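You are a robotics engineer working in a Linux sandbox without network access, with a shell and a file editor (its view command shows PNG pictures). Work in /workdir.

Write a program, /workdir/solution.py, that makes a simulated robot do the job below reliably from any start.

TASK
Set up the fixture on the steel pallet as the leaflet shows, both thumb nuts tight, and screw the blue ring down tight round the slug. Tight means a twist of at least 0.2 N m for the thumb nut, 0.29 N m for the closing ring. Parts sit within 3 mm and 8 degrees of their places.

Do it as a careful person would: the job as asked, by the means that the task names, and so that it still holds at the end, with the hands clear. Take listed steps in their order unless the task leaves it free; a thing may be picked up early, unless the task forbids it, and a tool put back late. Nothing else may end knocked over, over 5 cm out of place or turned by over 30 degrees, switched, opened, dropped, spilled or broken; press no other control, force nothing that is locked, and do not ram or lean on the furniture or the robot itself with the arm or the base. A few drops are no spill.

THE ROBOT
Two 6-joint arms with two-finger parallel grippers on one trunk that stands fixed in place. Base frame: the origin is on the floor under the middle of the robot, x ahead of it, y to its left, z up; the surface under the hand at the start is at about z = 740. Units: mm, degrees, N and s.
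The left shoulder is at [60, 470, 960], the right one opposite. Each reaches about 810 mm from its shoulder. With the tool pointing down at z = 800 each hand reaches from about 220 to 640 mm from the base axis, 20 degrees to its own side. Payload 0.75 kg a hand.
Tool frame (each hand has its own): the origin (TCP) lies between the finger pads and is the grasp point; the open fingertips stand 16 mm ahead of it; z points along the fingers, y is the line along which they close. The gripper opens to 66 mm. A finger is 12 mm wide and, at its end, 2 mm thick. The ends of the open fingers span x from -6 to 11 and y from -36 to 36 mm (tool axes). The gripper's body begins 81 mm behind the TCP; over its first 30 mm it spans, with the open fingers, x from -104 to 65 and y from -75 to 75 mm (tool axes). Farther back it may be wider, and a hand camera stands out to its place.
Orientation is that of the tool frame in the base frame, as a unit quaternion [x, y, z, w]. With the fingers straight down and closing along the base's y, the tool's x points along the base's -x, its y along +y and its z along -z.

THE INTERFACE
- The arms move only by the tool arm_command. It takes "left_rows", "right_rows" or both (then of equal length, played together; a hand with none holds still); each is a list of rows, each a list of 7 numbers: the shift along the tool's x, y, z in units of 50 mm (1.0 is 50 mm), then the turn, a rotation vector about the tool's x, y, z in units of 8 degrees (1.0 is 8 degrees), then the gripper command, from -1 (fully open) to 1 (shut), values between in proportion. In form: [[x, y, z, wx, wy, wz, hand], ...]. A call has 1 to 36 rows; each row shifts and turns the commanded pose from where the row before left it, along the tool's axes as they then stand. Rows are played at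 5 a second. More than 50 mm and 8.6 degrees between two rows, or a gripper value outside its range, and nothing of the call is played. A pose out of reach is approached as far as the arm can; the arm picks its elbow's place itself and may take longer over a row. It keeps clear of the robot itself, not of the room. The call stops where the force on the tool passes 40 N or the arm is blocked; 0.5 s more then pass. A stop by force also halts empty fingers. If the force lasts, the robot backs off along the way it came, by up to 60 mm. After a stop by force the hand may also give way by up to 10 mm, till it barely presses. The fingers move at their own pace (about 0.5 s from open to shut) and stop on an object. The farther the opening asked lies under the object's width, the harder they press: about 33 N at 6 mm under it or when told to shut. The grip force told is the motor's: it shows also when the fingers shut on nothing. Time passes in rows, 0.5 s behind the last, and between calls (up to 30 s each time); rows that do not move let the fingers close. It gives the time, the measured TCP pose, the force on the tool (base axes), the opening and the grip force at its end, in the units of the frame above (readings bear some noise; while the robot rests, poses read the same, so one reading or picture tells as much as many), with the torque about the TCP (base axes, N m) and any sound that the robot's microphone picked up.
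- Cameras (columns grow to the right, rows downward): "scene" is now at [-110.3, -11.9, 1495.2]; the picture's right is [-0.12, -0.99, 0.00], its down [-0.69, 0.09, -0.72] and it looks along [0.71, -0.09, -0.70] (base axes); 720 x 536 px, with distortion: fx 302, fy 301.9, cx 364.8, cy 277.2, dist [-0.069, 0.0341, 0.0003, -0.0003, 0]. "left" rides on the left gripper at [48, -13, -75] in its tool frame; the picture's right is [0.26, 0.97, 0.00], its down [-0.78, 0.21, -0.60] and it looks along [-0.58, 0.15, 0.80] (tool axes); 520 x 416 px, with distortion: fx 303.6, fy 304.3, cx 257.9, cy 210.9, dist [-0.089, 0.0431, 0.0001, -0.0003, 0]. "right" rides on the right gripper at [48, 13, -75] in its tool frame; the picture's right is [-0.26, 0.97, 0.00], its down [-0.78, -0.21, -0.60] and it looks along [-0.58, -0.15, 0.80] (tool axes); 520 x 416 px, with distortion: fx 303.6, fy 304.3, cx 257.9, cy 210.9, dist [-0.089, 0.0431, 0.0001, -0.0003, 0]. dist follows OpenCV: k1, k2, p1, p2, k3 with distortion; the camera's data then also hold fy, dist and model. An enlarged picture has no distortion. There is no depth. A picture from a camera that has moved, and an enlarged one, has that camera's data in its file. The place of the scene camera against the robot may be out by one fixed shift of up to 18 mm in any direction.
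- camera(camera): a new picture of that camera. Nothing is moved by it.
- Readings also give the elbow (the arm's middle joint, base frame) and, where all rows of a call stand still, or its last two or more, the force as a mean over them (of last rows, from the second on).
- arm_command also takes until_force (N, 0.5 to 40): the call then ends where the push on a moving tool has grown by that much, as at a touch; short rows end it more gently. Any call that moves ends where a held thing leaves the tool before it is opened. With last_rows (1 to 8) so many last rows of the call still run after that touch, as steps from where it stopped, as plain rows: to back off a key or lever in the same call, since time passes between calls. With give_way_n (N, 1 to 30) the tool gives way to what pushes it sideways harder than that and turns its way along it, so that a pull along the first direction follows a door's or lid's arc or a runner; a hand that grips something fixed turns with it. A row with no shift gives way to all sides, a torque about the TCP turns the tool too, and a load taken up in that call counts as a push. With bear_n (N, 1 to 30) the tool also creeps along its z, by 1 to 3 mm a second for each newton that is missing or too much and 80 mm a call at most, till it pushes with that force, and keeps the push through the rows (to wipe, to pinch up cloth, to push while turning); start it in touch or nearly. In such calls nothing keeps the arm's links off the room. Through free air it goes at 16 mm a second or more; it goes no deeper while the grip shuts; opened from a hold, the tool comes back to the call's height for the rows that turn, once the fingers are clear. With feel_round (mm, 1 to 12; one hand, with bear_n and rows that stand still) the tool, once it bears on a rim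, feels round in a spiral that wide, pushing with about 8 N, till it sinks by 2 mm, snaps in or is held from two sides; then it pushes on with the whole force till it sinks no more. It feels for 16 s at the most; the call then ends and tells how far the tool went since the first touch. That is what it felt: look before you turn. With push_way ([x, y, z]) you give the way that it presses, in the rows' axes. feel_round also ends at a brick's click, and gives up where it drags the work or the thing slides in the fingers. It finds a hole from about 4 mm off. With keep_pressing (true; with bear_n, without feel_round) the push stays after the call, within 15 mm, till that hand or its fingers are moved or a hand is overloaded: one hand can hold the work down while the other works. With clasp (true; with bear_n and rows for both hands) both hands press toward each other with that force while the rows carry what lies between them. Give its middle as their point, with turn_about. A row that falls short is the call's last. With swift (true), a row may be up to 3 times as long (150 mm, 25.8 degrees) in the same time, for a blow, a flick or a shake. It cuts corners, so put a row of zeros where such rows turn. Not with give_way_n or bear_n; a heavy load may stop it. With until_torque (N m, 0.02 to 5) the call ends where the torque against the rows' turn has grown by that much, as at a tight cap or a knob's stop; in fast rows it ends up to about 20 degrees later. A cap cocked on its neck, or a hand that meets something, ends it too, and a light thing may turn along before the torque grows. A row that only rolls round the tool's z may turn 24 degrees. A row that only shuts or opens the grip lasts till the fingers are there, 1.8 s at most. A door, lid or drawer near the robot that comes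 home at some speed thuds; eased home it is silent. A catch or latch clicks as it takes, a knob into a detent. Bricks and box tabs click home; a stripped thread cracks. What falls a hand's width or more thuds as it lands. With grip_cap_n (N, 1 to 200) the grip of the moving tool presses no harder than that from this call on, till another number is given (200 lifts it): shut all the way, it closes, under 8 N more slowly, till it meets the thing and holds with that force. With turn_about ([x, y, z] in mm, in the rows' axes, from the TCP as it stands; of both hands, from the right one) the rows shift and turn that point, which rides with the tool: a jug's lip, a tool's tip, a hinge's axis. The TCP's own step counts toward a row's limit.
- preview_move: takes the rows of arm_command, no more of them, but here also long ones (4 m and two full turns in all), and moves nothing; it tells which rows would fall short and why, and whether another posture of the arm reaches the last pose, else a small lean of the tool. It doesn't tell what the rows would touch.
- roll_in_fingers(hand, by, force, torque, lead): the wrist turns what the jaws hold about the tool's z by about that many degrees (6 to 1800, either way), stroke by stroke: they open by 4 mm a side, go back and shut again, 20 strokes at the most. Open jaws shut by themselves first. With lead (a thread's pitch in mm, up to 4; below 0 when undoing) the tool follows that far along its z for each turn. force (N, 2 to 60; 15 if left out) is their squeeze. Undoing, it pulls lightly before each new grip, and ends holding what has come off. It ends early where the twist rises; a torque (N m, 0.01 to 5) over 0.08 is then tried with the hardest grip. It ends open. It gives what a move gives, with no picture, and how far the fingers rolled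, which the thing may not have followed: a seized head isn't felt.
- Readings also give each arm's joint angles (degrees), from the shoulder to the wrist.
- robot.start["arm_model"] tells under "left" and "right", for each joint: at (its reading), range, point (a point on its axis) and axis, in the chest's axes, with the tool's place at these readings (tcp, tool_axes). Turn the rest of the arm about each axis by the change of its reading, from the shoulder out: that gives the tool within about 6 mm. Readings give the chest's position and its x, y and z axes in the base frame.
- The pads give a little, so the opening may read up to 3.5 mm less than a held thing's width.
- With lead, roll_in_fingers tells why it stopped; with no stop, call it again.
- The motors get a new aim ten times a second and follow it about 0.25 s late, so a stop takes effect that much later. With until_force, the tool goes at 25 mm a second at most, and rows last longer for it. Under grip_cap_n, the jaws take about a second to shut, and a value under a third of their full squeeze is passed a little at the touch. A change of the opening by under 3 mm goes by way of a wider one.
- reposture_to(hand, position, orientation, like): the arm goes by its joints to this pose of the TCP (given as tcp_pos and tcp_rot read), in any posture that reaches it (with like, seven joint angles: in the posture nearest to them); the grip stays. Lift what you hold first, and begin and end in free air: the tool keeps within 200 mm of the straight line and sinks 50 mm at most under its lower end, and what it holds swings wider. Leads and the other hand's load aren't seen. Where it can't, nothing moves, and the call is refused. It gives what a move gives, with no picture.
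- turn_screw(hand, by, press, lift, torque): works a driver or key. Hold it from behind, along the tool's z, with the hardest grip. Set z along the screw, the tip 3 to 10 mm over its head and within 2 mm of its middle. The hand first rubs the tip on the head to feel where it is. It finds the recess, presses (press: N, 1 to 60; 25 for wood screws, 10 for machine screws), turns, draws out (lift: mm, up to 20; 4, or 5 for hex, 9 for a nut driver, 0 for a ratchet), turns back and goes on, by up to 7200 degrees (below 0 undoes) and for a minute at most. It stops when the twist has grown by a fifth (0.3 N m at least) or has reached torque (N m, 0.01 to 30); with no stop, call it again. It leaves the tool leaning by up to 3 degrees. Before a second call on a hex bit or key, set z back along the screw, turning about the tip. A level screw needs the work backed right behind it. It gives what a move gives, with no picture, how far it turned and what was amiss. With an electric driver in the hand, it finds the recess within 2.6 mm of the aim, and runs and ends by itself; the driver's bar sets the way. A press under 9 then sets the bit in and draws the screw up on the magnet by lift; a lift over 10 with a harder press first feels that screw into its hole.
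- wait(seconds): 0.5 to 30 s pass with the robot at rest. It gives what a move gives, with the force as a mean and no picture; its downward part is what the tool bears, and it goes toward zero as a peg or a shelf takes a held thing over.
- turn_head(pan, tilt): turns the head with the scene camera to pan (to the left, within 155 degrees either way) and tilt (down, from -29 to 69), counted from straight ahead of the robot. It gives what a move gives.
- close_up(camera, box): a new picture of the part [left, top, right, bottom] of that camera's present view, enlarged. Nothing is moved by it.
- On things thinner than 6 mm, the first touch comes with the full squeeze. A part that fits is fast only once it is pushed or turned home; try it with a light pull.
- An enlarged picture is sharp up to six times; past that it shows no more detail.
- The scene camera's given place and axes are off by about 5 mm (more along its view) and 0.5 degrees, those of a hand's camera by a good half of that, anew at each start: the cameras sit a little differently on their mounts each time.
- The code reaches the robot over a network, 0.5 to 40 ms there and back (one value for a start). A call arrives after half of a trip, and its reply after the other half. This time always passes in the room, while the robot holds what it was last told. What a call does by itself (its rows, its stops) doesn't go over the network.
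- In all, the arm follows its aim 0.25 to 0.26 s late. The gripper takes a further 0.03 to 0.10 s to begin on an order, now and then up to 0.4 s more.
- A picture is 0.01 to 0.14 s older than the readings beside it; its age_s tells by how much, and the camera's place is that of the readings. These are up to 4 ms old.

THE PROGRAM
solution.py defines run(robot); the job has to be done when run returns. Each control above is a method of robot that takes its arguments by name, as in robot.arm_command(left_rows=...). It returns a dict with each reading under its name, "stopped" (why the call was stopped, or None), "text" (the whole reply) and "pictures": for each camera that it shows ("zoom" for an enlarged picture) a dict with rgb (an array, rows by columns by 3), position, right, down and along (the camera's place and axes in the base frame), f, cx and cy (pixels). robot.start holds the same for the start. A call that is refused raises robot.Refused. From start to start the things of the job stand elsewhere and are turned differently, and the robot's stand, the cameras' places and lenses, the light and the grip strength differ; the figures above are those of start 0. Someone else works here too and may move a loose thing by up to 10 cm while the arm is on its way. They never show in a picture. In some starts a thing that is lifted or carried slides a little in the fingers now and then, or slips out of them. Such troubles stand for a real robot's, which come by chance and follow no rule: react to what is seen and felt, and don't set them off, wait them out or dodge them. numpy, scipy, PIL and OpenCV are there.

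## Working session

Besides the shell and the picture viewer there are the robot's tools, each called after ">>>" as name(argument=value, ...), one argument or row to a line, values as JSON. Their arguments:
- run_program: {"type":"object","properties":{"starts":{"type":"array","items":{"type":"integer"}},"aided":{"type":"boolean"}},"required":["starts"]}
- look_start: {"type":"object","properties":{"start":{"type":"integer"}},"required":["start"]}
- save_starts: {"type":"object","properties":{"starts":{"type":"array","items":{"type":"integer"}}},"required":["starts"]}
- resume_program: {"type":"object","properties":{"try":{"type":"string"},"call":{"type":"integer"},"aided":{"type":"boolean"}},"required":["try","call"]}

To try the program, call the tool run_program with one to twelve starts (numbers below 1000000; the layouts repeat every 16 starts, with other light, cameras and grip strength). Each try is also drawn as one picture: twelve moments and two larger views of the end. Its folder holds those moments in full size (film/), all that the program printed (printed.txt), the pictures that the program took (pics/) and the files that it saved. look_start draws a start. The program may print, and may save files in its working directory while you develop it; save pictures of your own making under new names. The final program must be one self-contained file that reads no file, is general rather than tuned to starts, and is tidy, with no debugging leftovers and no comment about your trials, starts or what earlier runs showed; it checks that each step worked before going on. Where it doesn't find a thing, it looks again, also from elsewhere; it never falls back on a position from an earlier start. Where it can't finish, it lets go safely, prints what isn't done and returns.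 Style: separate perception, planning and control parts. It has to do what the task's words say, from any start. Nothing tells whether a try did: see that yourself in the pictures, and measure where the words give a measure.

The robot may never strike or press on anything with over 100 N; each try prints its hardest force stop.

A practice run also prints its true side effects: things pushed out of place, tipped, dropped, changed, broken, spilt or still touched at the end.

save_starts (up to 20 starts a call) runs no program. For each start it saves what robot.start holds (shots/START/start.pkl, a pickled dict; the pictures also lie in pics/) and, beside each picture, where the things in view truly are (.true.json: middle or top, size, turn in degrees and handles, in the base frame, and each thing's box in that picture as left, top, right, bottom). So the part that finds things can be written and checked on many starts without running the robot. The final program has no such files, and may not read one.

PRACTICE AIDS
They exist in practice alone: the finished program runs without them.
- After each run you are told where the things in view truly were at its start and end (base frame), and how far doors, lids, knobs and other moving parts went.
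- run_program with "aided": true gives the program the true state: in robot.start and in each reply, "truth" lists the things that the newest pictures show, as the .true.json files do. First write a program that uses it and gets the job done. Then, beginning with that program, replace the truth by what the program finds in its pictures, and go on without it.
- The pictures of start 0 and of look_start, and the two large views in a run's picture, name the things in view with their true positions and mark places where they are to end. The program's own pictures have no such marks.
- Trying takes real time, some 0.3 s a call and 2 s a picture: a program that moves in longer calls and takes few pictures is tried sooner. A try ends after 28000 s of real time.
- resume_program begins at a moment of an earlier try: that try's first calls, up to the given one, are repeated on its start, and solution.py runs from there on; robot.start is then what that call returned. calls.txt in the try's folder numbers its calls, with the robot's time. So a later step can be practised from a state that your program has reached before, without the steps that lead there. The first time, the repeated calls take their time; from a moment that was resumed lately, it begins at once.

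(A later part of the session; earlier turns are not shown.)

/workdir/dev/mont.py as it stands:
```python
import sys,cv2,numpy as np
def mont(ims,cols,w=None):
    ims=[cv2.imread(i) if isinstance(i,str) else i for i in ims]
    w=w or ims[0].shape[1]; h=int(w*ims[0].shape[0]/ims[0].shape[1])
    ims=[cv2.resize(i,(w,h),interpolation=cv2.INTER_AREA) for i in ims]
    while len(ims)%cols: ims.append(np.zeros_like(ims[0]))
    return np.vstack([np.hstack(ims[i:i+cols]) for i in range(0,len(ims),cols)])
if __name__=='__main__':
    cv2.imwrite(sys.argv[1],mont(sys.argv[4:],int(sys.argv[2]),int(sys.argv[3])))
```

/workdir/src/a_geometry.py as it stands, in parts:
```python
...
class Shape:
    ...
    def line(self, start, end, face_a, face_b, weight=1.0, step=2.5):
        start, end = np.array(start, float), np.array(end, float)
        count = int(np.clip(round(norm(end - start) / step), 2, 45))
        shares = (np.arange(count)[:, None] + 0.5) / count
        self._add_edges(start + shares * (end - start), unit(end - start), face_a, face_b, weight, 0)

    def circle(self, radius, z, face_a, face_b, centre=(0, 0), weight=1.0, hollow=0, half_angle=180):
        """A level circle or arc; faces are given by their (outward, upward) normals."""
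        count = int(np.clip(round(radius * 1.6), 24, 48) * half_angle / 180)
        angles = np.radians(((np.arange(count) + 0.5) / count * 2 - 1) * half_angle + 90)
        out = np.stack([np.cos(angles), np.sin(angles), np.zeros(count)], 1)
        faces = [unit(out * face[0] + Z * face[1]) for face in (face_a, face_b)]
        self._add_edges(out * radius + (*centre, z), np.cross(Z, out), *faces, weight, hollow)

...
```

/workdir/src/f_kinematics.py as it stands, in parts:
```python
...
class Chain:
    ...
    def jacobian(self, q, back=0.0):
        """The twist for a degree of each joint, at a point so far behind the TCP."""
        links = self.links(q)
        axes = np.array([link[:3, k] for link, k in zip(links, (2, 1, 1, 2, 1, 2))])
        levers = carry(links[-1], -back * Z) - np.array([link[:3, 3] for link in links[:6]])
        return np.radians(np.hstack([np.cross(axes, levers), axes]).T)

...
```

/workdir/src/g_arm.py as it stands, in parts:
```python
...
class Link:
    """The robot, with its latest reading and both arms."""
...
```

>>> run_program(
  starts=[3],
  aided=true,
)

```text
start 3: the program ran to its end; ended at 90 s after 83 calls; force stops 0; side effects: none; picture: runs/010_start3/film.png
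truly, at the start (base frame, mm): dowel pin middle [308.0, 190.0, 778.0], turned 180.0 degrees; dowel pin middle [443.0, -64.0, 778.0], turned 172.0 degrees; riser plate middle [409.0, 323.0, 765.0], turned -99.0 degrees; chuck body middle [555.0, 125.0, 776.0], turned -80.0 degrees; soft jaw middle [400.0, -85.0, 777.0], turned -90.0 degrees; soft jaw middle [400.0, -160.0, 777.0], turned -90.0 degrees; slim aluminium slug middle [295.0, 109.0, 787.0], turned -136.0 degrees; thumb nut middle [536.0, -202.0, 766.0], turned 107.0 degrees; thumb nut middle [452.0, -105.0, 766.0], turned 51.0 degrees; closing ring middle [294.0, 3.0, 773.0], turned -180.0 degrees; steel pallet middle [400.0, 50.0, 792.0], turned -90.0 degrees; fixture kit board middle [410.0, 50.0, 759.0], turned -90.0 degrees; knurled collet nut middle [490.0, 430.0, 752.0], turned 90.0 degrees; white banded end mill middle [509.0, 499.0, 781.0], turned -90.0 degrees; knurled collet nut middle [556.0, 430.0, 752.0], turned 90.0 degrees
truly, at the end (base frame, mm): dowel pin middle [308.0, 190.0, 778.0], turned 180.0 degrees; dowel pin middle [443.0, -64.0, 778.0], turned 172.0 degrees; riser plate middle [409.0, 323.0, 765.0], turned -99.0 degrees; chuck body middle [555.0, 125.0, 776.0], turned -80.0 degrees; soft jaw middle [400.0, -85.0, 777.0], turned -90.0 degrees; soft jaw middle [400.0, -160.0, 777.0], turned -90.0 degrees; slim aluminium slug middle [295.0, 109.0, 787.0], turned -136.0 degrees; thumb nut middle [536.0, -202.0, 766.0], turned 107.0 degrees; thumb nut middle [452.0, -105.0, 766.0], turned 51.0 degrees; closing ring middle [294.0, 3.0, 773.0], turned -180.0 degrees; steel pallet middle [400.0, 50.0, 792.0], turned -90.0 degrees; fixture kit board middle [410.0, 50.0, 759.0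], turned -90.0 degrees; knurled collet nut middle [490.0, 430.0, 752.0], turned 90.0 degrees; knurled collet nut middle [556.0, 430.0, 752.0], turned 90.0 degrees; fixture leaflet middle [737.0, 132.0, 873.0], turned -90.0 degrees; knurled collet nut middle [622.0, 430.0, 752.0], turned 90.0 degrees
real 57 cpu 1
```

```bash
cd /workdir; cat > dev/t14.py <<'E'
import pickle,sys,numpy as np
L=pickle.load(open(sys.argv[1],'rb')); i=int(sys.argv[2])
prev=None
for tag,t,aims,q,F in L[int(sys.argv[3]):int(sys.argv[4])]:
    u=aims[-1][i]-q[i]; dq=q[i]-prev if prev is not None else 0*u; prev=q[i]
    print(f'{tag:12s}','|'.join(f'{a:6.2f}{b:6.2f}' for a,b in zip(dq,u)))
E
python3 dev/t14.py runs/010_start3/id.pkl 0 0 90; python3 dev/t14.py runs/010_start3/id.pkl 1 1 50
```

```text
go            -0.00 -0.19|  0.00  0.28| -0.00 -0.06| -0.00 -0.10| -0.00 -0.59| -0.00 -0.16
pre           -0.67 -0.30| -0.03 -1.44| -0.94 -0.22| -0.71 -0.17| -1.03 -0.47| -0.42 -0.52
fwd            0.65  0.01|  0.84  0.62|  1.04  0.35|  0.58  0.21|  0.58  0.15|  0.39  0.05
inc           -0.00  0.05| -0.01  0.67|  0.07  0.32|  0.02  0.23| -0.01  0.20| -0.00  0.09
inc            0.02  0.07|  0.31  0.40| -0.01  0.37|  0.20  0.07|  0.49 -0.25| -0.01  0.14
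inc            0.01  0.10|  0.01  0.43|  0.00  0.40|  0.01  0.10| -0.00 -0.20|  0.00  0.18
inc            0.06  0.08|  0.02  0.46|  0.01  0.43| -0.02  0.17|  0.01 -0.18|  0.02  0.20
inc           -0.00  0.12| -0.02  0.51|  0.02  0.46|  0.02  0.18|  0.03 -0.17| -0.00  0.24
inc            0.04  0.12|  0.02  0.53|  0.02  0.47|  0.20  0.02| -0.00 -0.13| -0.00  0.28
inc           -0.02  0.17|  0.16  0.41|  0.05  0.46|  0.09 -0.02|  0.07 -0.16| -0.01  0.34
inc            0.12  0.10|  0.03  0.42| -0.01  0.51|  0.02 -0.01|  0.02 -0.13|  0.03  0.34
inc            0.10  0.04|  0.03  0.43|  0.26  0.29|  0.00  0.03| -0.03 -0.06|  0.10  0.29
inc            0.02  0.06|  0.02  0.45|  0.03  0.30| -0.01  0.09|  0.02 -0.04|  0.01  0.32
inc           -0.02  0.12|  0.04  0.46|  0.03  0.31|  0.24 -0.11| -0.01  0.01|  0.01  0.35
inc            0.02  0.13|  0.02  0.48|  0.01  0.34| -0.04 -0.03|  0.02  0.03|  0.01  0.38
inc            0.01  0.16|  0.07  0.45|  0.06  0.32|  0.01 -0.00|  0.19 -0.11|  0.00  0.41
inc            0.08  0.12| -0.00  0.50|  0.01  0.35|  0.02  0.02|  0.02 -0.09|  0.09  0.36
back          -0.67 -0.13| -0.50 -1.87| -0.80 -0.41| -0.83 -0.07| -0.93 -0.32| -0.44 -0.11
dec            0.00 -0.17| -0.03 -1.88| -0.32 -0.14| -0.00 -0.11| -0.07 -0.29|  0.00 -0.15
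dec           -0.06 -0.15| -0.10 -1.82| -0.06 -0.12|  0.03 -0.18|  0.02 -0.36| -0.06 -0.14
dec           -0.10 -0.09| -0.08 -1.78| -0.02 -0.14| -0.02 -0.20| -0.15 -0.25| -0.03 -0.15
dec           -0.06 -0.07| -0.08 -1.73|  0.03 -0.21| -0.01 -0.23| -0.05 -0.24| -0.09 -0.10
dec           -0.08 -0.04| -0.04 -1.74| -0.03 -0.22| -0.01 -0.27| -0.03 -0.25| -0.02 -0.12
dec           -0.01 -0.07| -0.24 -1.54| -0.02 -0.23| -0.01 -0.30| -0.24 -0.05| -0.00 -0.16
dec           -0.09 -0.02|  0.00 -1.58| -0.06 -0.22|  0.02 -0.36|  0.04 -0.13| -0.06 -0.14
dec           -0.07  0.01| -0.05 -1.57| -0.14 -0.12| -0.00 -0.40| -0.00 -0.17| -0.02 -0.15
dec           -0.01 -0.01| -0.00 -1.61| -0.07 -0.09| -0.01 -0.43|  0.04 -0.24| -0.00 -0.19
dec           -0.04 -0.02| -0.05 -1.59|  0.00 -0.13| -0.30 -0.18| -0.02 -0.26| -0.40  0.17
dec           -0.01 -0.04| -0.02 -1.62| -0.02 -0.15| -0.01 -0.21|  0.00 -0.30| -0.00  0.14
dec           -0.07 -0.01|  0.01 -1.66| -0.05 -0.14|  0.03 -0.29|  0.02 -0.36| -0.09  0.19
dec           -0.11  0.06| -0.02 -1.68| -0.05 -0.13| -0.03 -0.30| -0.33 -0.08|  0.00  0.15
dec           -0.09  0.11| -0.05 -1.67|  0.04 -0.21|  0.01 -0.35| -0.05 -0.06| -0.13  0.24
stroke0.5      0.81  0.08|  0.43 -0.46|  1.06 -0.35|  0.58 -0.33|  1.04 -0.15|  0.93  0.18
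stroke0.5      0.14  0.01|  0.06 -0.59| -0.28  0.14| -0.07 -0.22|  0.16 -0.30|  0.08 -0.02
stroke0.5     -0.02 -0.04| -0.23 -0.25|  0.70 -0.48|  0.30 -0.27| -0.24 -0.11| -0.17  0.19
stroke0.5     -0.19  0.11|  0.07 -0.17|  0.08 -0.58| -0.30 -0.16| -0.09 -0.05| -0.14  0.23
stroke0.5     -0.18  0.16|  0.02 -0.22| -0.09 -0.54| -0.02 -0.17|  0.19 -0.15| -0.15  0.30
stroke0.5      0.05  0.21|  0.16 -0.56| -0.81  0.06|  0.19 -0.25| -0.02 -0.30|  0.07  0.42
stroke0.5      0.08  0.13|  0.16 -0.50|  0.22 -0.04| -0.18 -0.12|  0.01 -0.22|  0.32  0.19
rest          -0.01  0.14| -0.01 -0.48| -0.01 -0.03| -0.00 -0.11|  0.00 -0.22| -0.00  0.20
rest           0.02  0.12| -0.01 -0.47| -0.00 -0.03| -0.06 -0.05|  0.00 -0.22|  0.01  0.18
stroke0.25     0.04  0.07| -0.01 -0.53|  0.57 -0.54|  0.31 -0.22| -0.42  0.04| -0.12  0.22
stroke0.25     0.07 -0.08|  0.10 -0.56| -0.49  0.01| -0.24 -0.01|  0.41 -0.26|  0.01  0.07
stroke0.25    -0.16  0.05| -0.10 -0.54|  0.40 -0.48|  0.00 -0.25|  0.12 -0.30| -0.12  0.12
stroke0.25     0.16 -0.02| -0.25 -0.37| -0.15 -0.22|  0.11 -0.20| -0.12 -0.32|  0.11  0.08
stroke0.25     0.01  0.10|  0.34 -0.68| -0.23 -0.19| -0.01 -0.23|  0.13 -0.28| -0.03  0.23
stroke0.25    -0.14  0.13| -0.12 -0.45|  0.60 -0.87|  0.01 -0.13| -0.49  0.09| -0.04  0.33
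stroke0.25     0.32 -0.03| -0.28 -0.40| -0.11 -0.51|  0.02 -0.37|  0.27 -0.20| -0.08  0.29
rest          -0.03 -0.00| -0.04 -0.36| -0.10 -0.42| -0.01 -0.36| -0.02 -0.17| -0.01  0.30
rest           0.01 -0.01|  0.00 -0.36| -0.10 -0.32| -0.04 -0.32|  0.00 -0.18| -0.03  0.32
pulse1 -0.1   -0.02  0.02|  0.07 -0.07| -0.02  0.02|  0.22 -0.22|  0.20 -0.20|  0.01 -0.01
pulse1 0      -0.00  0.00|  0.19 -0.19| -0.01  0.01|  0.18 -0.18|  0.11 -0.11| -0.02  0.02
pulse1 0.05   -0.01  0.01|  0.38 -0.38| -0.02  0.02|  0.23 -0.23|  0.19 -0.19| -0.03  0.03
pulse1 0.1     0.01 -0.01|  0.24 -0.24|  0.03 -0.03|  0.09 -0.09|  0.09 -0.09|  0.03 -0.03
pulse1 0.1    -0.04  0.04|  0.06 -0.06|  0.35 -0.35|  0.30 -0.30| -0.01  0.01| -0.11  0.11
pulse1 0.15    0.02 -0.02|  0.34 -0.34|  0.03 -0.03|  0.24 -0.24|  0.10 -0.10|  0.02 -0.02
pulse1 0.2     0.06 -0.06|  0.32 -0.32|  0.00 -0.00|  0.16 -0.16|  0.24 -0.24|  0.00 -0.00
pulse1 0.2     0.02 -0.02|  0.33 -0.33|  0.06 -0.06|  0.29 -0.29|  0.14 -0.14| -0.02  0.02
pulse1 0.3     0.01 -0.01|  0.29 -0.29|  0.10 -0.10|  0.21 -0.21|  0.30 -0.30|  0.02 -0.02
pulse1 0.3    -0.10  0.10|  0.31 -0.31|  0.05 -0.05|  0.22 -0.22|  0.24 -0.24| -0.09  0.09
pulse1 0.5     0.09 -0.09|  0.32 -0.32|  0.33 -0.33|  0.28 -0.28|  0.22 -0.22|  0.07 -0.07
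pulse-1 -0.1  -0.08  0.08| -0.01  0.01|  0.00 -0.00|  0.19 -0.19|  0.01 -0.01| -0.11  0.11
pulse-1 0     -0.12  0.12|  0.01 -0.01|  0.00 -0.00|  0.21 -0.21|  0.02 -0.02| -0.09  0.09
pulse-1 0.05  -0.18  0.18| -0.01  0.01|  0.09 -0.09|  0.12 -0.12| -0.02  0.02| -0.31  0.31
pulse-1 0.1   -0.05  0.05| -0.02  0.02| -0.12  0.12|  0.17 -0.17|  0.01 -0.01| -0.06  0.06
pulse-1 0.1   -0.03  0.03|  0.00 -0.00|  0.01 -0.01|  0.12 -0.12| -0.11  0.11|  0.01 -0.01
pulse-1 0.15  -0.13  0.13|  0.03 -0.03|  0.00 -0.00|  0.03 -0.03| -0.30  0.30| -0.12  0.12
pulse-1 0.2   -0.22  0.22| -0.01  0.01|  0.18 -0.18|  0.18 -0.18| -0.20  0.20| -0.19  0.19
pulse-1 0.2   -0.13  0.13|  0.03 -0.03|  0.02 -0.02|  0.16 -0.16| -0.08  0.08| -0.13  0.13
pulse-1 0.3   -0.13  0.13| -0.06  0.06| -0.13  0.13|  0.01 -0.01|  0.09 -0.09| -0.11  0.11
pulse-1 0.3   -0.08  0.08|  0.04 -0.04| -0.21  0.21| -0.01  0.01|  0.16 -0.16| -0.02  0.02
pulse-1 0.5   -0.19  0.19|  0.01 -0.01| -0.46  0.46| -0.09  0.09|  0.34 -0.34| -0.18  0.18
pulse1 -0.1   -0.05  0.05|  0.05 -0.05|  0.04 -0.04|  0.11 -0.11|  0.31 -0.31| -0.09  0.09
pulse1 0      -0.02  0.02|  0.04 -0.04| -0.05  0.05|  0.22 -0.22|  0.39 -0.39|  0.01 -0.01
pulse1 0.05    0.04 -0.04|  0.15 -0.15|  0.02 -0.02|  0.06 -0.06|  0.29 -0.29|  0.01 -0.01
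pulse1 0.1     0.02 -0.02|  0.13 -0.13|  0.10 -0.10|  0.21 -0.21|  0.07 -0.07| -0.02  0.02
pulse1 0.1    -0.05  0.05| -0.00  0.00|  0.06 -0.06|  0.34 -0.34|  0.11 -0.11| -0.08  0.08
pulse1 0.15    0.06 -0.06|  0.16 -0.16|  0.02 -0.02|  0.17 -0.17|  0.41 -0.41|  0.08 -0.08
pulse1 0.2     0.05 -0.05|  0.21 -0.21|  0.02 -0.02|  0.30 -0.30|  0.20 -0.20| -0.01  0.01
pulse1 0.2     0.11 -0.11|  0.18 -0.18|  0.21 -0.21|  0.11 -0.11|  0.09 -0.09|  0.02 -0.02
pulse1 0.3     0.12 -0.12|  0.30 -0.30|  0.10 -0.10|  0.23 -0.23|  0.33 -0.33| -0.02  0.02
pulse1 0.3     0.16 -0.16|  0.08 -0.08|  0.39 -0.39|  0.19 -0.19|  0.09 -0.09|  0.13 -0.13
pulse1 0.5     0.05 -0.05|  0.31 -0.31|  0.12 -0.12|  0.36 -0.36|  0.33 -0.33| -0.02  0.02
pre            0.00  0.21| -0.00 -1.22| -0.00 -0.61| -0.00 -0.78| -0.00 -0.02|  0.00  0.44
fwd            1.02  0.15|  0.73  0.95|  0.99 -0.00|  0.50 -0.33|  0.80  0.37|  1.33  0.06
inc            0.01  0.18|  0.05  0.93|  0.00  0.03| -0.02 -0.27|  0.02  0.39|  0.01  0.10
inc            0.02  0.20|  0.05  0.93|  0.22 -0.14|  0.02 -0.25| -0.01  0.44|  0.00  0.13
inc            0.14  0.10|  0.12  0.85| -0.03 -0.08| -0.01 -0.20|  0.32  0.16|  0.15  0.03
inc            0.06  0.07|  0.02  0.87|  0.01 -0.05| -0.01 -0.15| -0.01  0.21|  0.09 -0.02
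inc           -0.02  0.13|  0.04  0.87|  0.00 -0.01|  0.31 -0.41| -0.01  0.26| -0.00  0.02
inc            0.01  0.15|  0.02  0.89| -0.01  0.03| -0.04 -0.33|  0.02  0.28|  0.01  0.05
inc            0.01  0.19|  0.01  0.93|  0.01  0.06|  0.00 -0.29|  0.00  0.32|  0.00  0.09
inc            0.07  0.16|  0.07  0.90|  0.05  0.05|  0.05 -0.30|  0.07  0.29|  0.12  0.01
inc            0.09  0.11|  0.05  0.88|  0.01  0.08| -0.02 -0.23|  0.01  0.32|  0.06 -0.02
inc            0.04  0.11|  0.03  0.89|  0.05  0.08| -0.01 -0.18|  0.01  0.35|  0.01  0.01
inc            0.01  0.14|  0.05  0.89|  0.02  0.10|  0.02 -0.16|  0.09  0.30|  0.04  0.01
inc            0.10  0.08|  0.08  0.85|  0.05  0.09| -0.00 -0.12| -0.01  0.35|  0.10 -0.05
inc            0.04  0.08|  0.16  0.73| -0.01  0.14|  0.54 -0.62|  0.22  0.17| -0.22  0.21
inc            0.00  0.12|  0.15  0.62| -0.02  0.20| -0.13 -0.44|  0.12  0.08|  0.09  0.17
back          -0.65 -0.15| -0.80 -1.43| -0.86 -0.50| -0.76 -0.61| -0.85 -0.23| -0.88  0.13
dec           -0.11 -0.08| -0.01 -1.47| -0.09 -0.45| -0.02 -0.62|  0.01 -0.28| -0.10  0.19
dec           -0.01 -0.12| -0.12 -1.39| -0.03 -0.45| -0.17 -0.49| -0.14 -0.19|  0.02  0.13
dec           -0.04 -0.12| -0.03 -1.40| -0.03 -0.46| -0.01 -0.52| -0.01 -0.21| -0.01  0.10
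dec           -0.04 -0.11| -0.00 -1.44| -0.08 -0.42|  0.01 -0.57|  0.01 -0.27| -0.01  0.08
dec           -0.01 -0.14| -0.15 -1.33| -0.08 -0.38| -0.15 -0.46| -0.19 -0.11| -0.09  0.13
dec           -0.06 -0.13| -0.02 -1.35| -0.03 -0.39|  0.02 -0.52|  0.00 -0.16|  0.02  0.07
dec           -0.03 -0.13| -0.05 -1.34| -0.07 -0.35| -0.01 -0.55| -0.01 -0.19| -0.01  0.04
dec           -0.14 -0.03| -0.03 -1.35| -0.09 -0.30| -0.01 -0.58|  0.00 -0.23| -0.11  0.12
dec           -0.06 -0.01| -0.03 -1.36| -0.00 -0.34| -0.00 -0.62| -0.08 -0.19| -0.09  0.16
dec           -0.09  0.04| -0.00 -1.40| -0.06 -0.32|  0.03 -0.69|  0.02 -0.25| -0.10  0.22
dec           -0.00  0.00| -0.23 -1.22| -0.05 -0.30| -0.24 -0.49| -0.52  0.24| -0.01  0.19
dec           -0.00 -0.04| -0.02 -1.24| -0.10 -0.25| -0.08 -0.46|  0.27 -0.07|  0.01  0.15
dec           -0.01 -0.07|  0.00 -1.28| -0.29  0.00|  0.00 -0.50|  0.19 -0.30| -0.00  0.11
dec           -0.00 -0.10| -0.02 -1.30| -0.03 -0.01| -0.00 -0.54|  0.00 -0.34| -0.00  0.07
stroke0.5      0.66  0.01|  0.95 -0.46|  0.93  0.13|  0.69 -0.36|  0.94 -0.33|  0.41  0.26
stroke0.5     -0.05 -0.04| -0.15 -0.41|  0.23 -0.25| -0.17 -0.43| -0.58  0.21|  0.32  0.13
stroke0.5      0.09 -0.01| -0.01 -0.41| -0.11 -0.11|  0.10 -0.35|  0.37 -0.21|  0.09 -0.06
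stroke0.5     -0.01 -0.02| -0.08 -0.34|  0.11 -0.14|  0.04 -0.34| -0.10 -0.20| -0.11  0.15
stroke0.5     -0.16  0.06| -0.30 -0.10|  0.16 -0.29|  0.16 -0.53| -0.11 -0.08| -0.21  0.19
stroke0.5      0.19 -0.17|  0.40 -0.26| -0.25 -0.07| -0.45 -0.29|  0.25 -0.21|  0.21  0.24
stroke0.5     -0.06  0.11| -0.03 -0.37| -0.03  0.08|  0.33 -0.50|  0.08 -0.32| -0.30  0.49
rest           0.01  0.10|  0.01 -0.39| -0.12  0.20|  0.00 -0.50|  0.01 -0.33|  0.00  0.49
rest           0.00  0.10|  0.01 -0.40| -0.11  0.31| -0.02 -0.48|  0.07 -0.39|  0.00  0.48
stroke0.25    -0.08  0.17| -0.01 -0.24|  0.20 -0.11|  0.12 -0.49| -0.00 -0.26|  0.21  0.33
stroke0.25     0.16 -0.03|  0.13 -0.38| -0.03 -0.00| -0.08 -0.51| -0.17 -0.25|  0.09  0.23
stroke0.25     0.02 -0.07|  0.10 -0.60| -0.04  0.24| -0.15 -0.50| -0.00 -0.13|  0.09 -0.12
stroke0.25    -0.09  0.06| -0.07 -0.62|  0.00 -0.01|  0.02 -0.46| -0.30  0.10| -0.20  0.23
stroke0.25     0.19 -0.11| -0.06 -0.52| -0.09  0.22|  0.09 -0.45|  0.39 -0.21| -0.09  0.19
stroke0.25    -0.41  0.02| -0.10 -0.41|  0.20 -0.12|  0.01 -0.44| -0.29 -0.10| -0.09  0.45
stroke0.25     0.21 -0.04|  0.10 -0.33|  0.52 -0.43| -0.02 -0.53| -0.29  0.19|  0.48  0.02
rest          -0.01 -0.04| -0.02 -0.31| -0.02 -0.41|  0.00 -0.53| -0.03  0.22| -0.00  0.02
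rest          -0.01 -0.03| -0.02 -0.29| -0.01 -0.40| -0.00 -0.53|  0.01  0.21| -0.00  0.02
```

```bash
cd /workdir; cat > dev/plot.py <<'E'
import cv2,numpy as np
COL=[(255,0,0),(0,0,255),(0,160,0),(0,140,255),(200,0,200),(0,0,0),(150,150,0)]
def panel(series,w=520,h=330,title='',lines=True):
    im=np.full((h,w,3),255,np.uint8); A=np.vstack([np.c_[x,y] for x,y in series]); lo,hi=A.min(0),A.max(0); sp=np.maximum(hi-lo,1e-6); lo=lo-.05*sp; sp=sp*1.1
    f=lambda x,y:(int(40+(x-lo[0])/sp[0]*(w-45)),int(h-20-(y-lo[1])/sp[1]*(h-25)))
    for ax in (0,1):
        st=10**np.floor(np.log10(sp[ax]/4)); st*=1 if sp[ax]/st<9 else 2 if sp[ax]/st<18 else 5
        for v in np.arange(np.ceil(lo[ax]/st)*st,lo[ax]+sp[ax],st):
            a,b=(f(v,lo[1]),f(v,lo[1]+sp[1])) if ax==0 else (f(lo[0],v),f(lo[0]+sp[0],v))
            cv2.line(im,a,b,(225,225,225)); cv2.putText(im,f'{v:.3g}' if abs(v)>1e-9 else '0',(a[0]-12,h-5) if ax==0 else (0,a[1]+4),0,.35,(0,0,0))
    for k,(x,y) in enumerate(series):
        p=[f(a,b) for a,b in zip(x,y)]; l=lines[k] if isinstance(lines,(list,tuple)) else lines
        for i,a in enumerate(p):
            cv2.circle(im,a,2 if l else 3,COL[k%7],-1,cv2.LINE_AA)
            if l and i: cv2.line(im,p[i-1],a,COL[k%7],1,cv2.LINE_AA)
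    cv2.putText(im,title,(50,15),0,.5,(0,0,0)); return im
def grid(ps,n,path='/workdir/v/a.png'):
    ps=ps+[np.full_like(ps[0],255)]*(-len(ps)%n); cv2.imwrite(path,np.vstack([np.hstack(ps[i:i+n]) for i in range(0,len(ps),n)]))
E
cat > dev/t15.py <<'E'
import pickle,sys,numpy as np
sys.path.insert(0,'/workdir/dev')
from plot import *
L=pickle.load(open('runs/010_start3/id.pkl','rb')); G=L[0][2][-1]
ps=[]
for i in (0,1):
  for j in range(6):
    S=[]
    for tags in (('fwd','inc'),('back','dec'),('stroke0.5',),('stroke0.25',)):
        r=[(e[2][-1][i,j]-G[i,j],e[3][i,j]-G[i,j]) for e in L if e[0] in tags]; S.append(np.array(r).T)
    ps.append(panel(S,400,300,f'arm{i} j{j}',[1,1,0,0]))
grid(ps,3)
E
python3 dev/t15.py; python3 - <<'E'
import pickle
D=pickle.load(open('/workdir/runs/010_start3/log.pkl','rb'))
for n,kw,r in D['rec'][3:17]: print(r['t'],r['right_joint angles'],r['right_tcp_pos'],r['right_tcp_rot'],r['right_contact_force'],r['right_torque'])
E
```

```text
5.5 [37.2, 25.8, 0.0, 85.5, 0.5, 69.4, 37.2] [426.6, -190.2, 895.5] [0.003, 1.0, -0.001, -0.007] [0.8, -0.7, 1.5] [0.02, -0.07, 0.04]
6.3 [37.2, 25.8, 0.0, 85.7, 0.5, 69.4, 37.2] [425.5, -190.7, 894.0] [0.003, 1.0, -0.002, -0.009] [2.2, 1.9, 0.8] [-0.02, -0.01, 0.0]
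7.0 [37.3, 26.0, 0.0, 85.7, 0.5, 69.7, 37.4] [423.9, -190.5, 893.3] [0.002, 1.0, -0.004, -0.012] [-1.8, -2.4, 0.4] [0.11, -0.09, 0.0]
7.7 [37.4, 26.0, 0.0, 85.7, 0.5, 69.7, 37.5] [423.6, -190.2, 893.1] [0.002, 1.0, -0.004, -0.012] [-0.8, -0.9, 0.7] [0.03, -0.01, -0.02]
8.4 [37.4, 26.0, 0.0, 85.7, 0.8, 69.7, 37.5] [423.1, -189.5, 892.7] [0.003, 1.0, -0.002, -0.014] [-2.4, -0.8, 1.0] [0.03, -0.14, 0.02]
9.1 [37.4, 26.0, 0.0, 85.7, 0.8, 69.7, 37.5] [423.1, -189.5, 892.6] [0.003, 1.0, -0.004, -0.014] [-0.9, -0.4, -0.3] [0.04, -0.09, 0.03]
9.9 [37.4, 26.0, 0.0, 85.7, 0.8, 69.7, 37.5] [423.0, -189.5, 892.5] [0.003, 1.0, -0.004, -0.014] [-1.1, -0.9, 1.1] [0.01, -0.09, 0.0]
10.6 [37.5, 26.1, 0.0, 85.8, 0.8, 69.8, 37.6] [422.1, -189.3, 891.7] [0.004, 1.0, -0.004, -0.016] [-1.1, -0.6, 0.2] [0.09, -0.09, -0.01]
11.3 [37.6, 26.2, 0.0, 85.8, 0.8, 69.8, 37.7] [421.6, -189.0, 891.3] [0.003, 1.0, -0.004, -0.016] [0.8, 0.6, 0.4] [0.03, -0.07, 0.04]
12.0 [37.6, 26.2, 0.0, 85.8, 0.8, 69.8, 37.7] [421.1, -189.0, 890.8] [0.003, 1.0, -0.005, -0.016] [2.2, 1.1, 0.5] [-0.04, 0.06, 0.0]
12.8 [37.6, 26.2, 0.0, 85.8, 0.8, 69.9, 37.7] [420.6, -189.1, 890.3] [0.004, 1.0, -0.006, -0.017] [-0.6, -0.9, 0.6] [0.05, -0.08, 0.03]
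13.6 [37.7, 26.3, 0.0, 85.9, 0.8, 69.9, 37.8] [419.9, -188.6, 889.5] [0.004, 1.0, -0.007, -0.018] [0.6, 0.9, 1.9] [-0.04, 0.01, -0.03]
14.3 [37.7, 26.5, 0.0, 85.9, 1.3, 70.1, 37.6] [417.9, -187.5, 888.4] [0.003, 1.0, -0.005, -0.024] [-2.3, -0.8, 1.1] [0.06, -0.13, -0.02]
15.0 [37.7, 26.6, 0.0, 85.9, 1.2, 70.3, 37.7] [417.8, -188.1, 887.2] [0.003, 1.0, -0.007, -0.024] [-2.3, -1.2, 0.0] [0.1, -0.05, 0.02]
```

View /workdir/v/a.png

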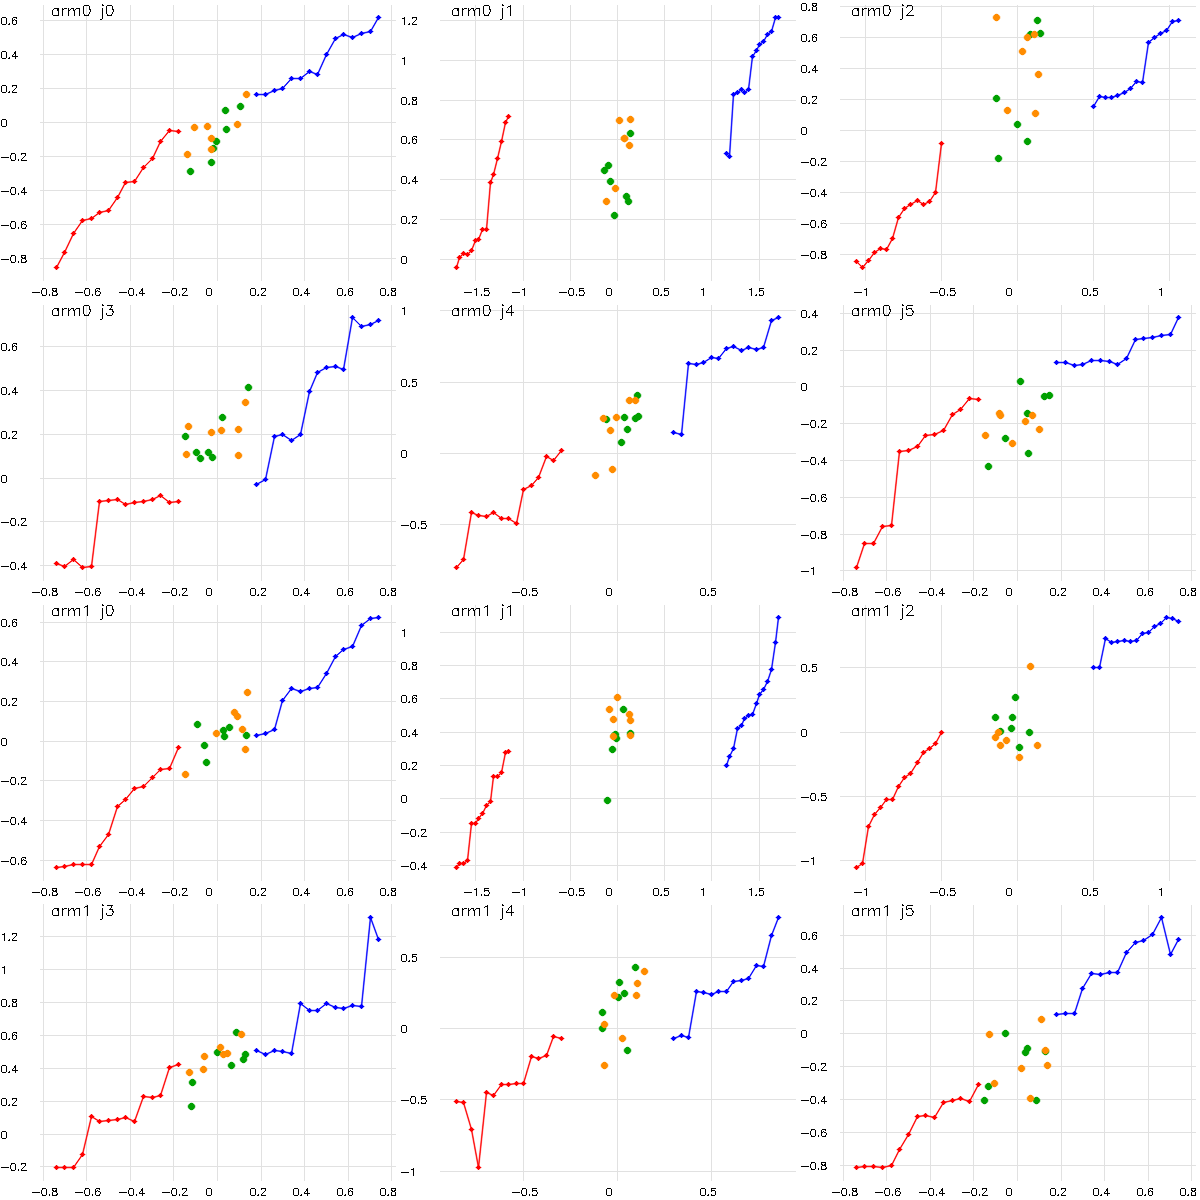

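```bash
cd /workdir; cat > dev/t16.py <<'E'
from lib import *
from plot import *
L=pickle.load(open('runs/010_start3/id.pkl','rb')); D=pickle.load(open('runs/010_start3/log.pkl','rb'))['rec']
st=pickle.load(open('shots/3/start.pkl','rb'))
class R: start=st
k=Link(R); ps=[]
for i,a in enumerate(k.arms):
    U=np.array([e[2][-1][i]-e[3][i] for e in L]); T=[]
    for e,(n,kw,r) in zip(L,D):
        J=a.chain.jacobian(e[3][i])/np.radians(1); T.append(-(J[:3].T@r[a.side+'_contact_force']/1000+J[3:].T@r[a.side+'_torque']))
    T=np.array(T)
    for j in range(6):
        ps.append(panel([(U[s,j],T[s,j]) for s in (slice(2,17),slice(17,32),slice(32,50),slice(50,None))],400,300,f'arm{i} j{j} tau vs u',False))
grid(ps,3)
print(D[40][2]['text'])
E
cd /workdir; PYTHONPATH=dev python3 dev/t16.py
```

```text
Traceback (most recent call last):
  File "/workdir/dev/t16.py", line 1, in <module>
    from lib import *
  File "/workdir/dev/lib.py", line 4, in <module>
    exec(compile(open(_f).read(),_f,'exec'))
    ~~~~^^^^^^^^^^^^^^^^^^^^^^^^^^^^^^^^^^^^
  File "/workdir/src/a_geometry.py", line 9, in <module>
    import cv2
ModuleNotFoundError: No module named 'cv2'
```

View /workdir/v/a.png

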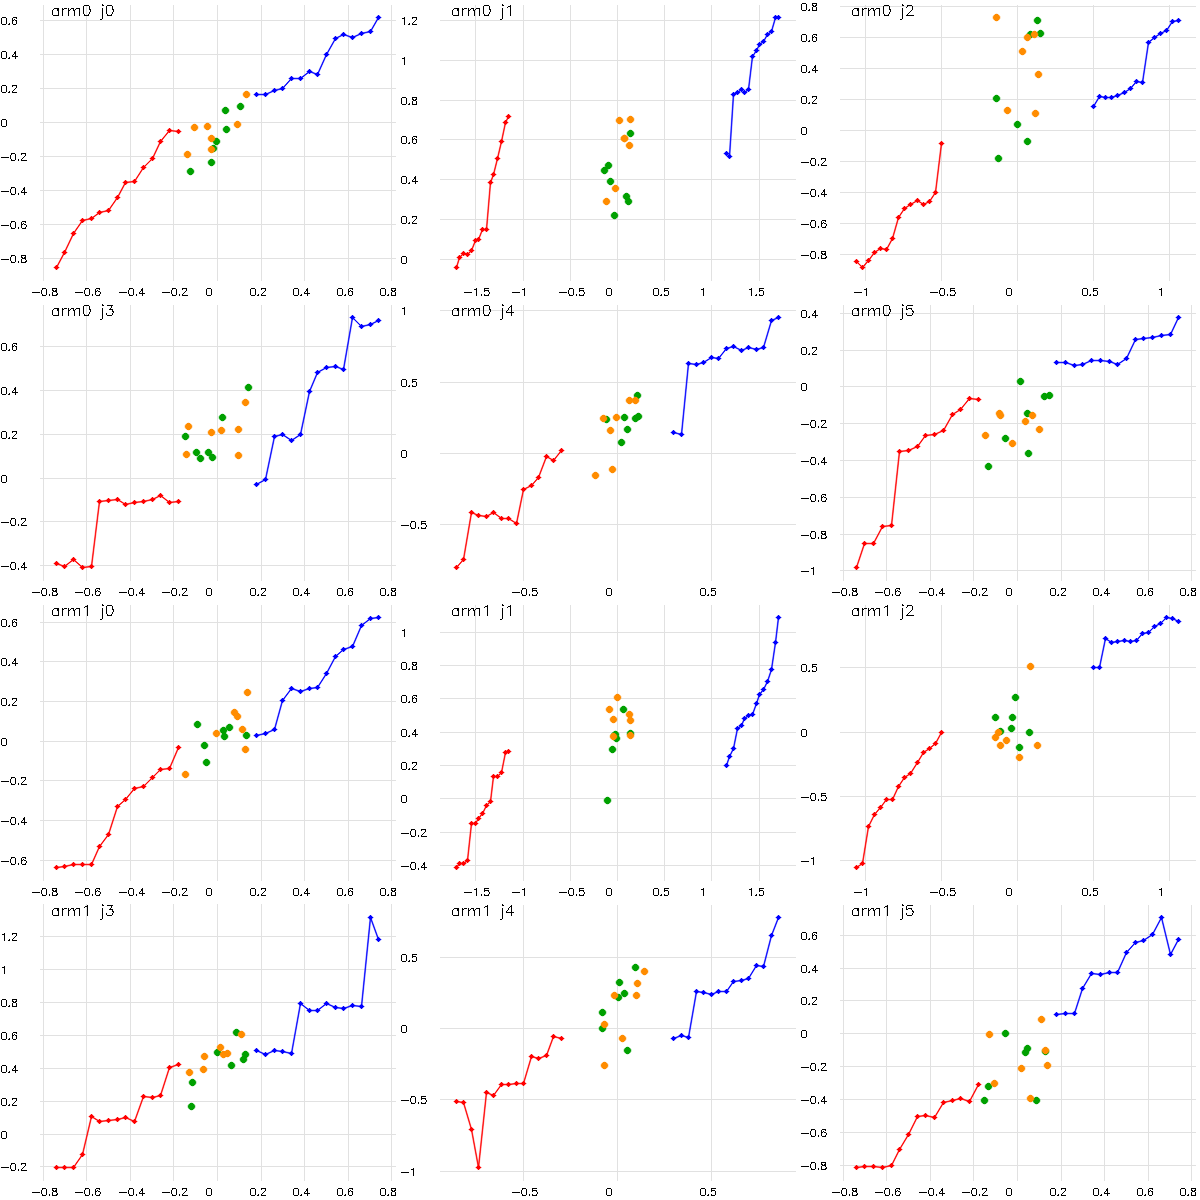

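```bash
cd /workdir; python3 dev/t16.py
```

```text
t: 43.0
left_tcp_pos: [418.0, 130.4, 894.6]
left_tcp_rot: [0.001, 1.0, 0.006, -0.005]
left_contact_force: [0.3, -1.7, 0.1]
left_mean force: [0.36, -0.46, -0.45]
left_torque: [0.02, 0.01, -0.05]
left_gripper_width: 65.7
left_gripper_force: 0.1
left_joint angles: [43.5, 32.1, 0.0, 75.0, 0.0, 73.8, 43.4]
left_elbow: [213.3, 323.7, 1182.4]
right_tcp_pos: [428.5, -188.8, 898.0]
right_tcp_rot: [-0.002, 1.0, 0.0, -0.006]
right_contact_force: [-1.1, -0.9, -0.9]
right_mean force: [-1.74, -1.56, -0.99]
right_torque: [0.07, -0.04, 0.01]
right_gripper_width: 66.0
right_gripper_force: 0.0
right_joint angles: [37.2, 25.9, 0.0, 84.8, 0.5, 69.9, 36.7]
right_elbow: [206.3, -356.3, 1201.9]
left joints allow a turn about the tool's z of: [210.0, -130.0]
right joints allow a turn about the tool's z of: [130.0, -210.0]
chest position: [-0.0, 0.0, 960.1]
chest axes: [[1.0, 0.0, 0.0], [0.0, 1.0, 0.0], [0.0, 0.0, 1.0]]
head pan, tilt: [-0.4, 42.8]
```

View /workdir/v/a.png

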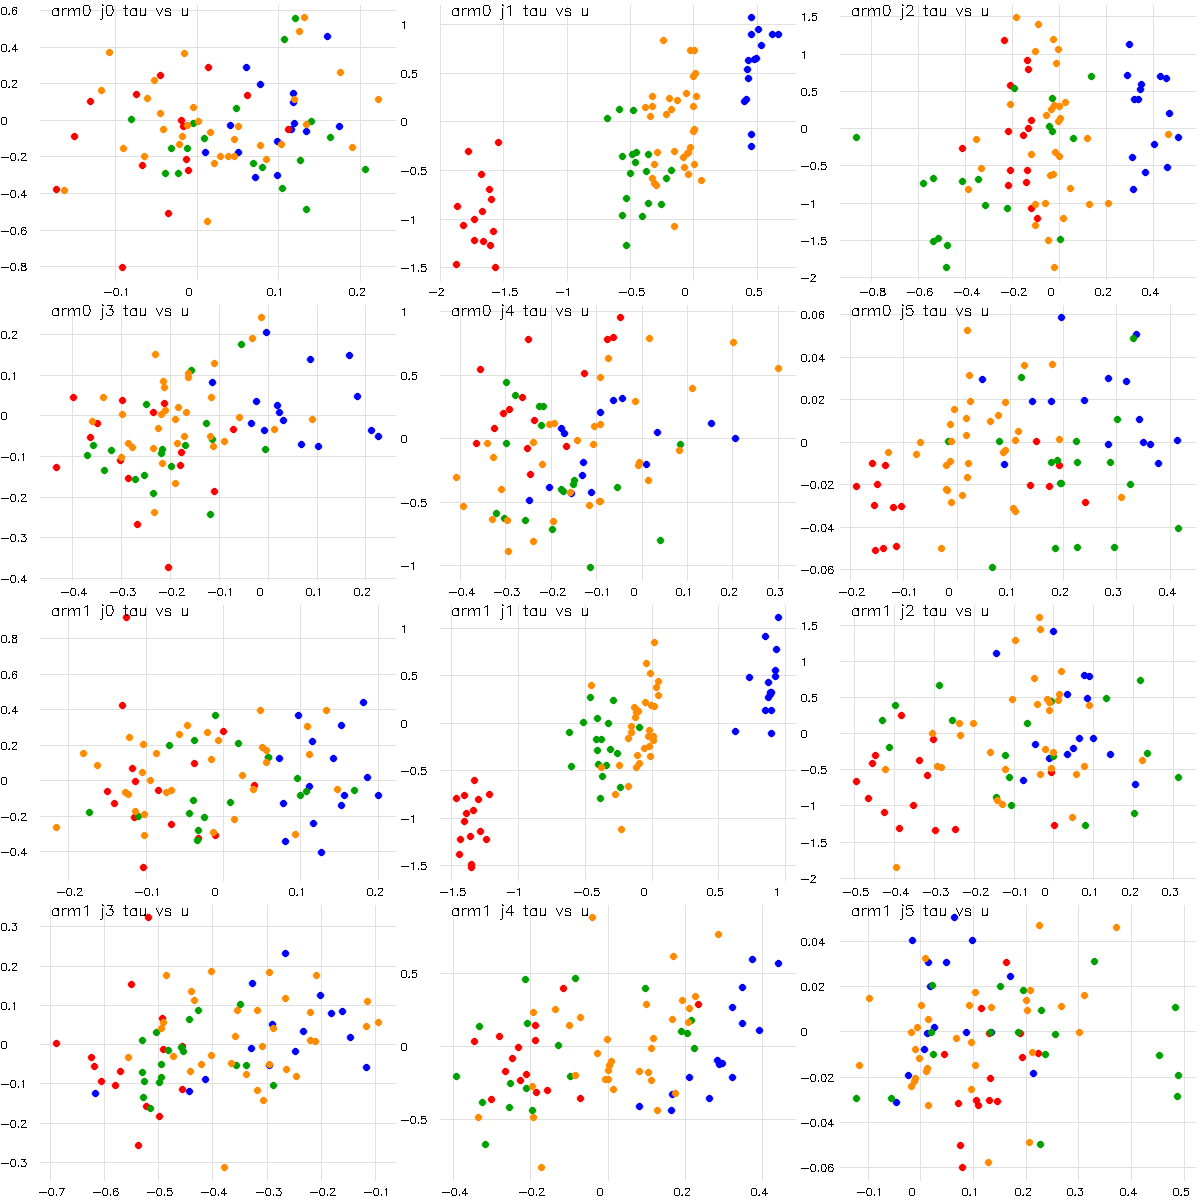

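```bash
cd /workdir; python3 - <<'E'
import pickle,numpy as np
D=pickle.load(open('/workdir/runs/010_start3/log.pkl','rb'))['rec']
for i in (38,39,40,47,48,49):
    r=D[i][2]
    for s in ('left','right'): print(i,s,r[s+'_tcp_pos'],r[s+'_contact_force'],r.get(s+'_mean force'),r[s+'_torque'])
D=pickle.load(open('/workdir/runs/007_start1/log.pkl','rb'))
D=D['rec'] if isinstance(D,dict) else D
for n,kw,r in D[-14:]:
    if n!='close_up': print(n,{k:(len(v) if 'rows' in k else v) for k,v in kw.items()},[(r[s+'_tcp_pos'],r[s+'_contact_force'],r.get(s+'_mean force')) for s in ('left','right')])
E
```

```text
38 left [418.0, 130.5, 894.3] [1.7, -0.2, -1.2] None [0.05, -0.01, -0.02]
38 right [427.7, -189.5, 897.1] [-2.9, -2.0, -0.8] None [0.06, 0.01, -0.02]
39 left [418.0, 130.4, 894.5] [0.5, -0.4, -0.7] [0.46, -0.8, -0.24] [0.05, -0.01, -0.02]
39 right [428.2, -189.0, 897.6] [-2.1, -1.3, -1.6] [-2.39, -1.84, -1.3] [0.1, -0.05, -0.03]
40 left [418.0, 130.4, 894.6] [0.3, -1.7, 0.1] [0.36, -0.46, -0.45] [0.02, 0.01, -0.05]
40 right [428.5, -188.8, 898.0] [-1.1, -0.9, -0.9] [-1.74, -1.56, -0.99] [0.07, -0.04, 0.01]
47 left [418.6, 134.4, 894.4] [-2.4, 2.7, -1.5] None [0.03, -0.02, -0.01]
47 right [427.0, -190.0, 893.7] [0.4, 0.8, 0.0] None [-0.02, 0.06, 0.0]
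48 left [418.9, 133.7, 895.2] [-1.4, 1.5, -0.4] [-2.44, 2.5, -1.11] [0.03, -0.02, -0.05]
48 right [427.2, -189.9, 893.9] [-0.2, 0.1, -0.6] [0.5, 0.33, -0.84] [0.04, 0.02, 0.02]
49 left [419.2, 133.3, 895.7] [-1.4, 1.8, -1.5] [-1.95, 1.9, -1.13] [-0.02, -0.04, -0.02]
49 right [427.3, -189.9, 894.2] [0.4, 1.1, 0.4] [0.52, 0.19, -0.42] [0.0, 0.02, -0.01]
arm_command {'right_rows': 1} [([381.7, 354.9, 983.9], [-0.5, -0.4, -0.8], None), ([409.8, -61.3, 908.3], [1.3, -0.1, 1.3], None)]
arm_command {'right_rows': 1} [([381.7, 354.9, 983.9], [-0.9, -0.4, 0.1], None), ([407.5, -60.3, 904.2], [-2.5, -1.7, 0.7], None)]
arm_command {'right_rows': 1} [([381.7, 354.9, 983.9], [-1.1, -0.3, 0.1], None), ([407.6, -61.1, 904.4], [-1.9, -3.3, -0.7], None)]
arm_command {'right_rows': 1} [([381.7, 354.9, 983.9], [-1.0, 0.5, -0.9], None), ([408.8, -60.8, 904.3], [0.6, 1.6, 1.4], None)]
arm_command {'right_rows': 1} [([381.7, 354.9, 983.8], [-0.6, 1.2, 0.0], None), ([410.4, -61.7, 904.0], [0.3, 1.7, -0.7], None)]
arm_command {'right_rows': 1} [([381.7, 354.9, 983.8], [-1.0, -0.7, 0.0], None), ([411.7, -63.0, 903.9], [3.6, 4.4, 0.3], None)]
arm_command {'right_rows': 1} [([381.7, 354.9, 983.8], [-0.4, -0.2, -0.3], None), ([413.7, -64.8, 903.1], [4.2, 5.5, 1.0], None)]
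arm_command {'right_rows': 1} [([381.7, 354.9, 983.8], [-1.5, 0.7, -0.4], None), ([415.2, -66.6, 901.8], [5.1, 6.5, -0.9], None)]
arm_command {'right_rows': 1} [([381.7, 355.0, 983.7], [-0.8, 0.0, 0.0], None), ([417.3, -68.1, 905.2], [6.0, 6.9, 0.6], None)]
arm_command {'right_rows': 1} [([381.7, 355.0, 983.7], [-1.3, -0.8, -0.2], None), ([419.2, -69.8, 907.4], [5.6, 6.8, -0.8], None)]
arm_command {'right_rows': 1} [([381.7, 355.0, 983.7], [-0.8, -0.1, 1.1], None), ([420.1, -72.1, 907.9], [1.2, 2.2, -1.4], None)]
wait {'seconds': 1} [([381.7, 355.0, 983.6], [-0.6, -0.1, -0.1], [-0.71, 0.04, 0.2]), ([421.7, -71.4, 911.0], [5.8, 6.3, -0.1], [5.2, 5.93, 0.03])]
wait {'seconds': 2} [([381.7, 355.0, 983.6], [0.7, 0.1, -0.4], [-0.51, 0.25, 0.09]), ([421.6, -71.6, 911.4], [5.9, 4.2, 0.9], [5.01, 5.82, -0.15])]
wait {'seconds': 5} [([381.7, 355.0, 983.4], [0.3, -0.6, -0.7], [-0.62, 0.11, 0.13]), ([421.4, -71.7, 912.4], [4.1, 3.3, 0.2], [4.11, 4.7, -0.23])]
```

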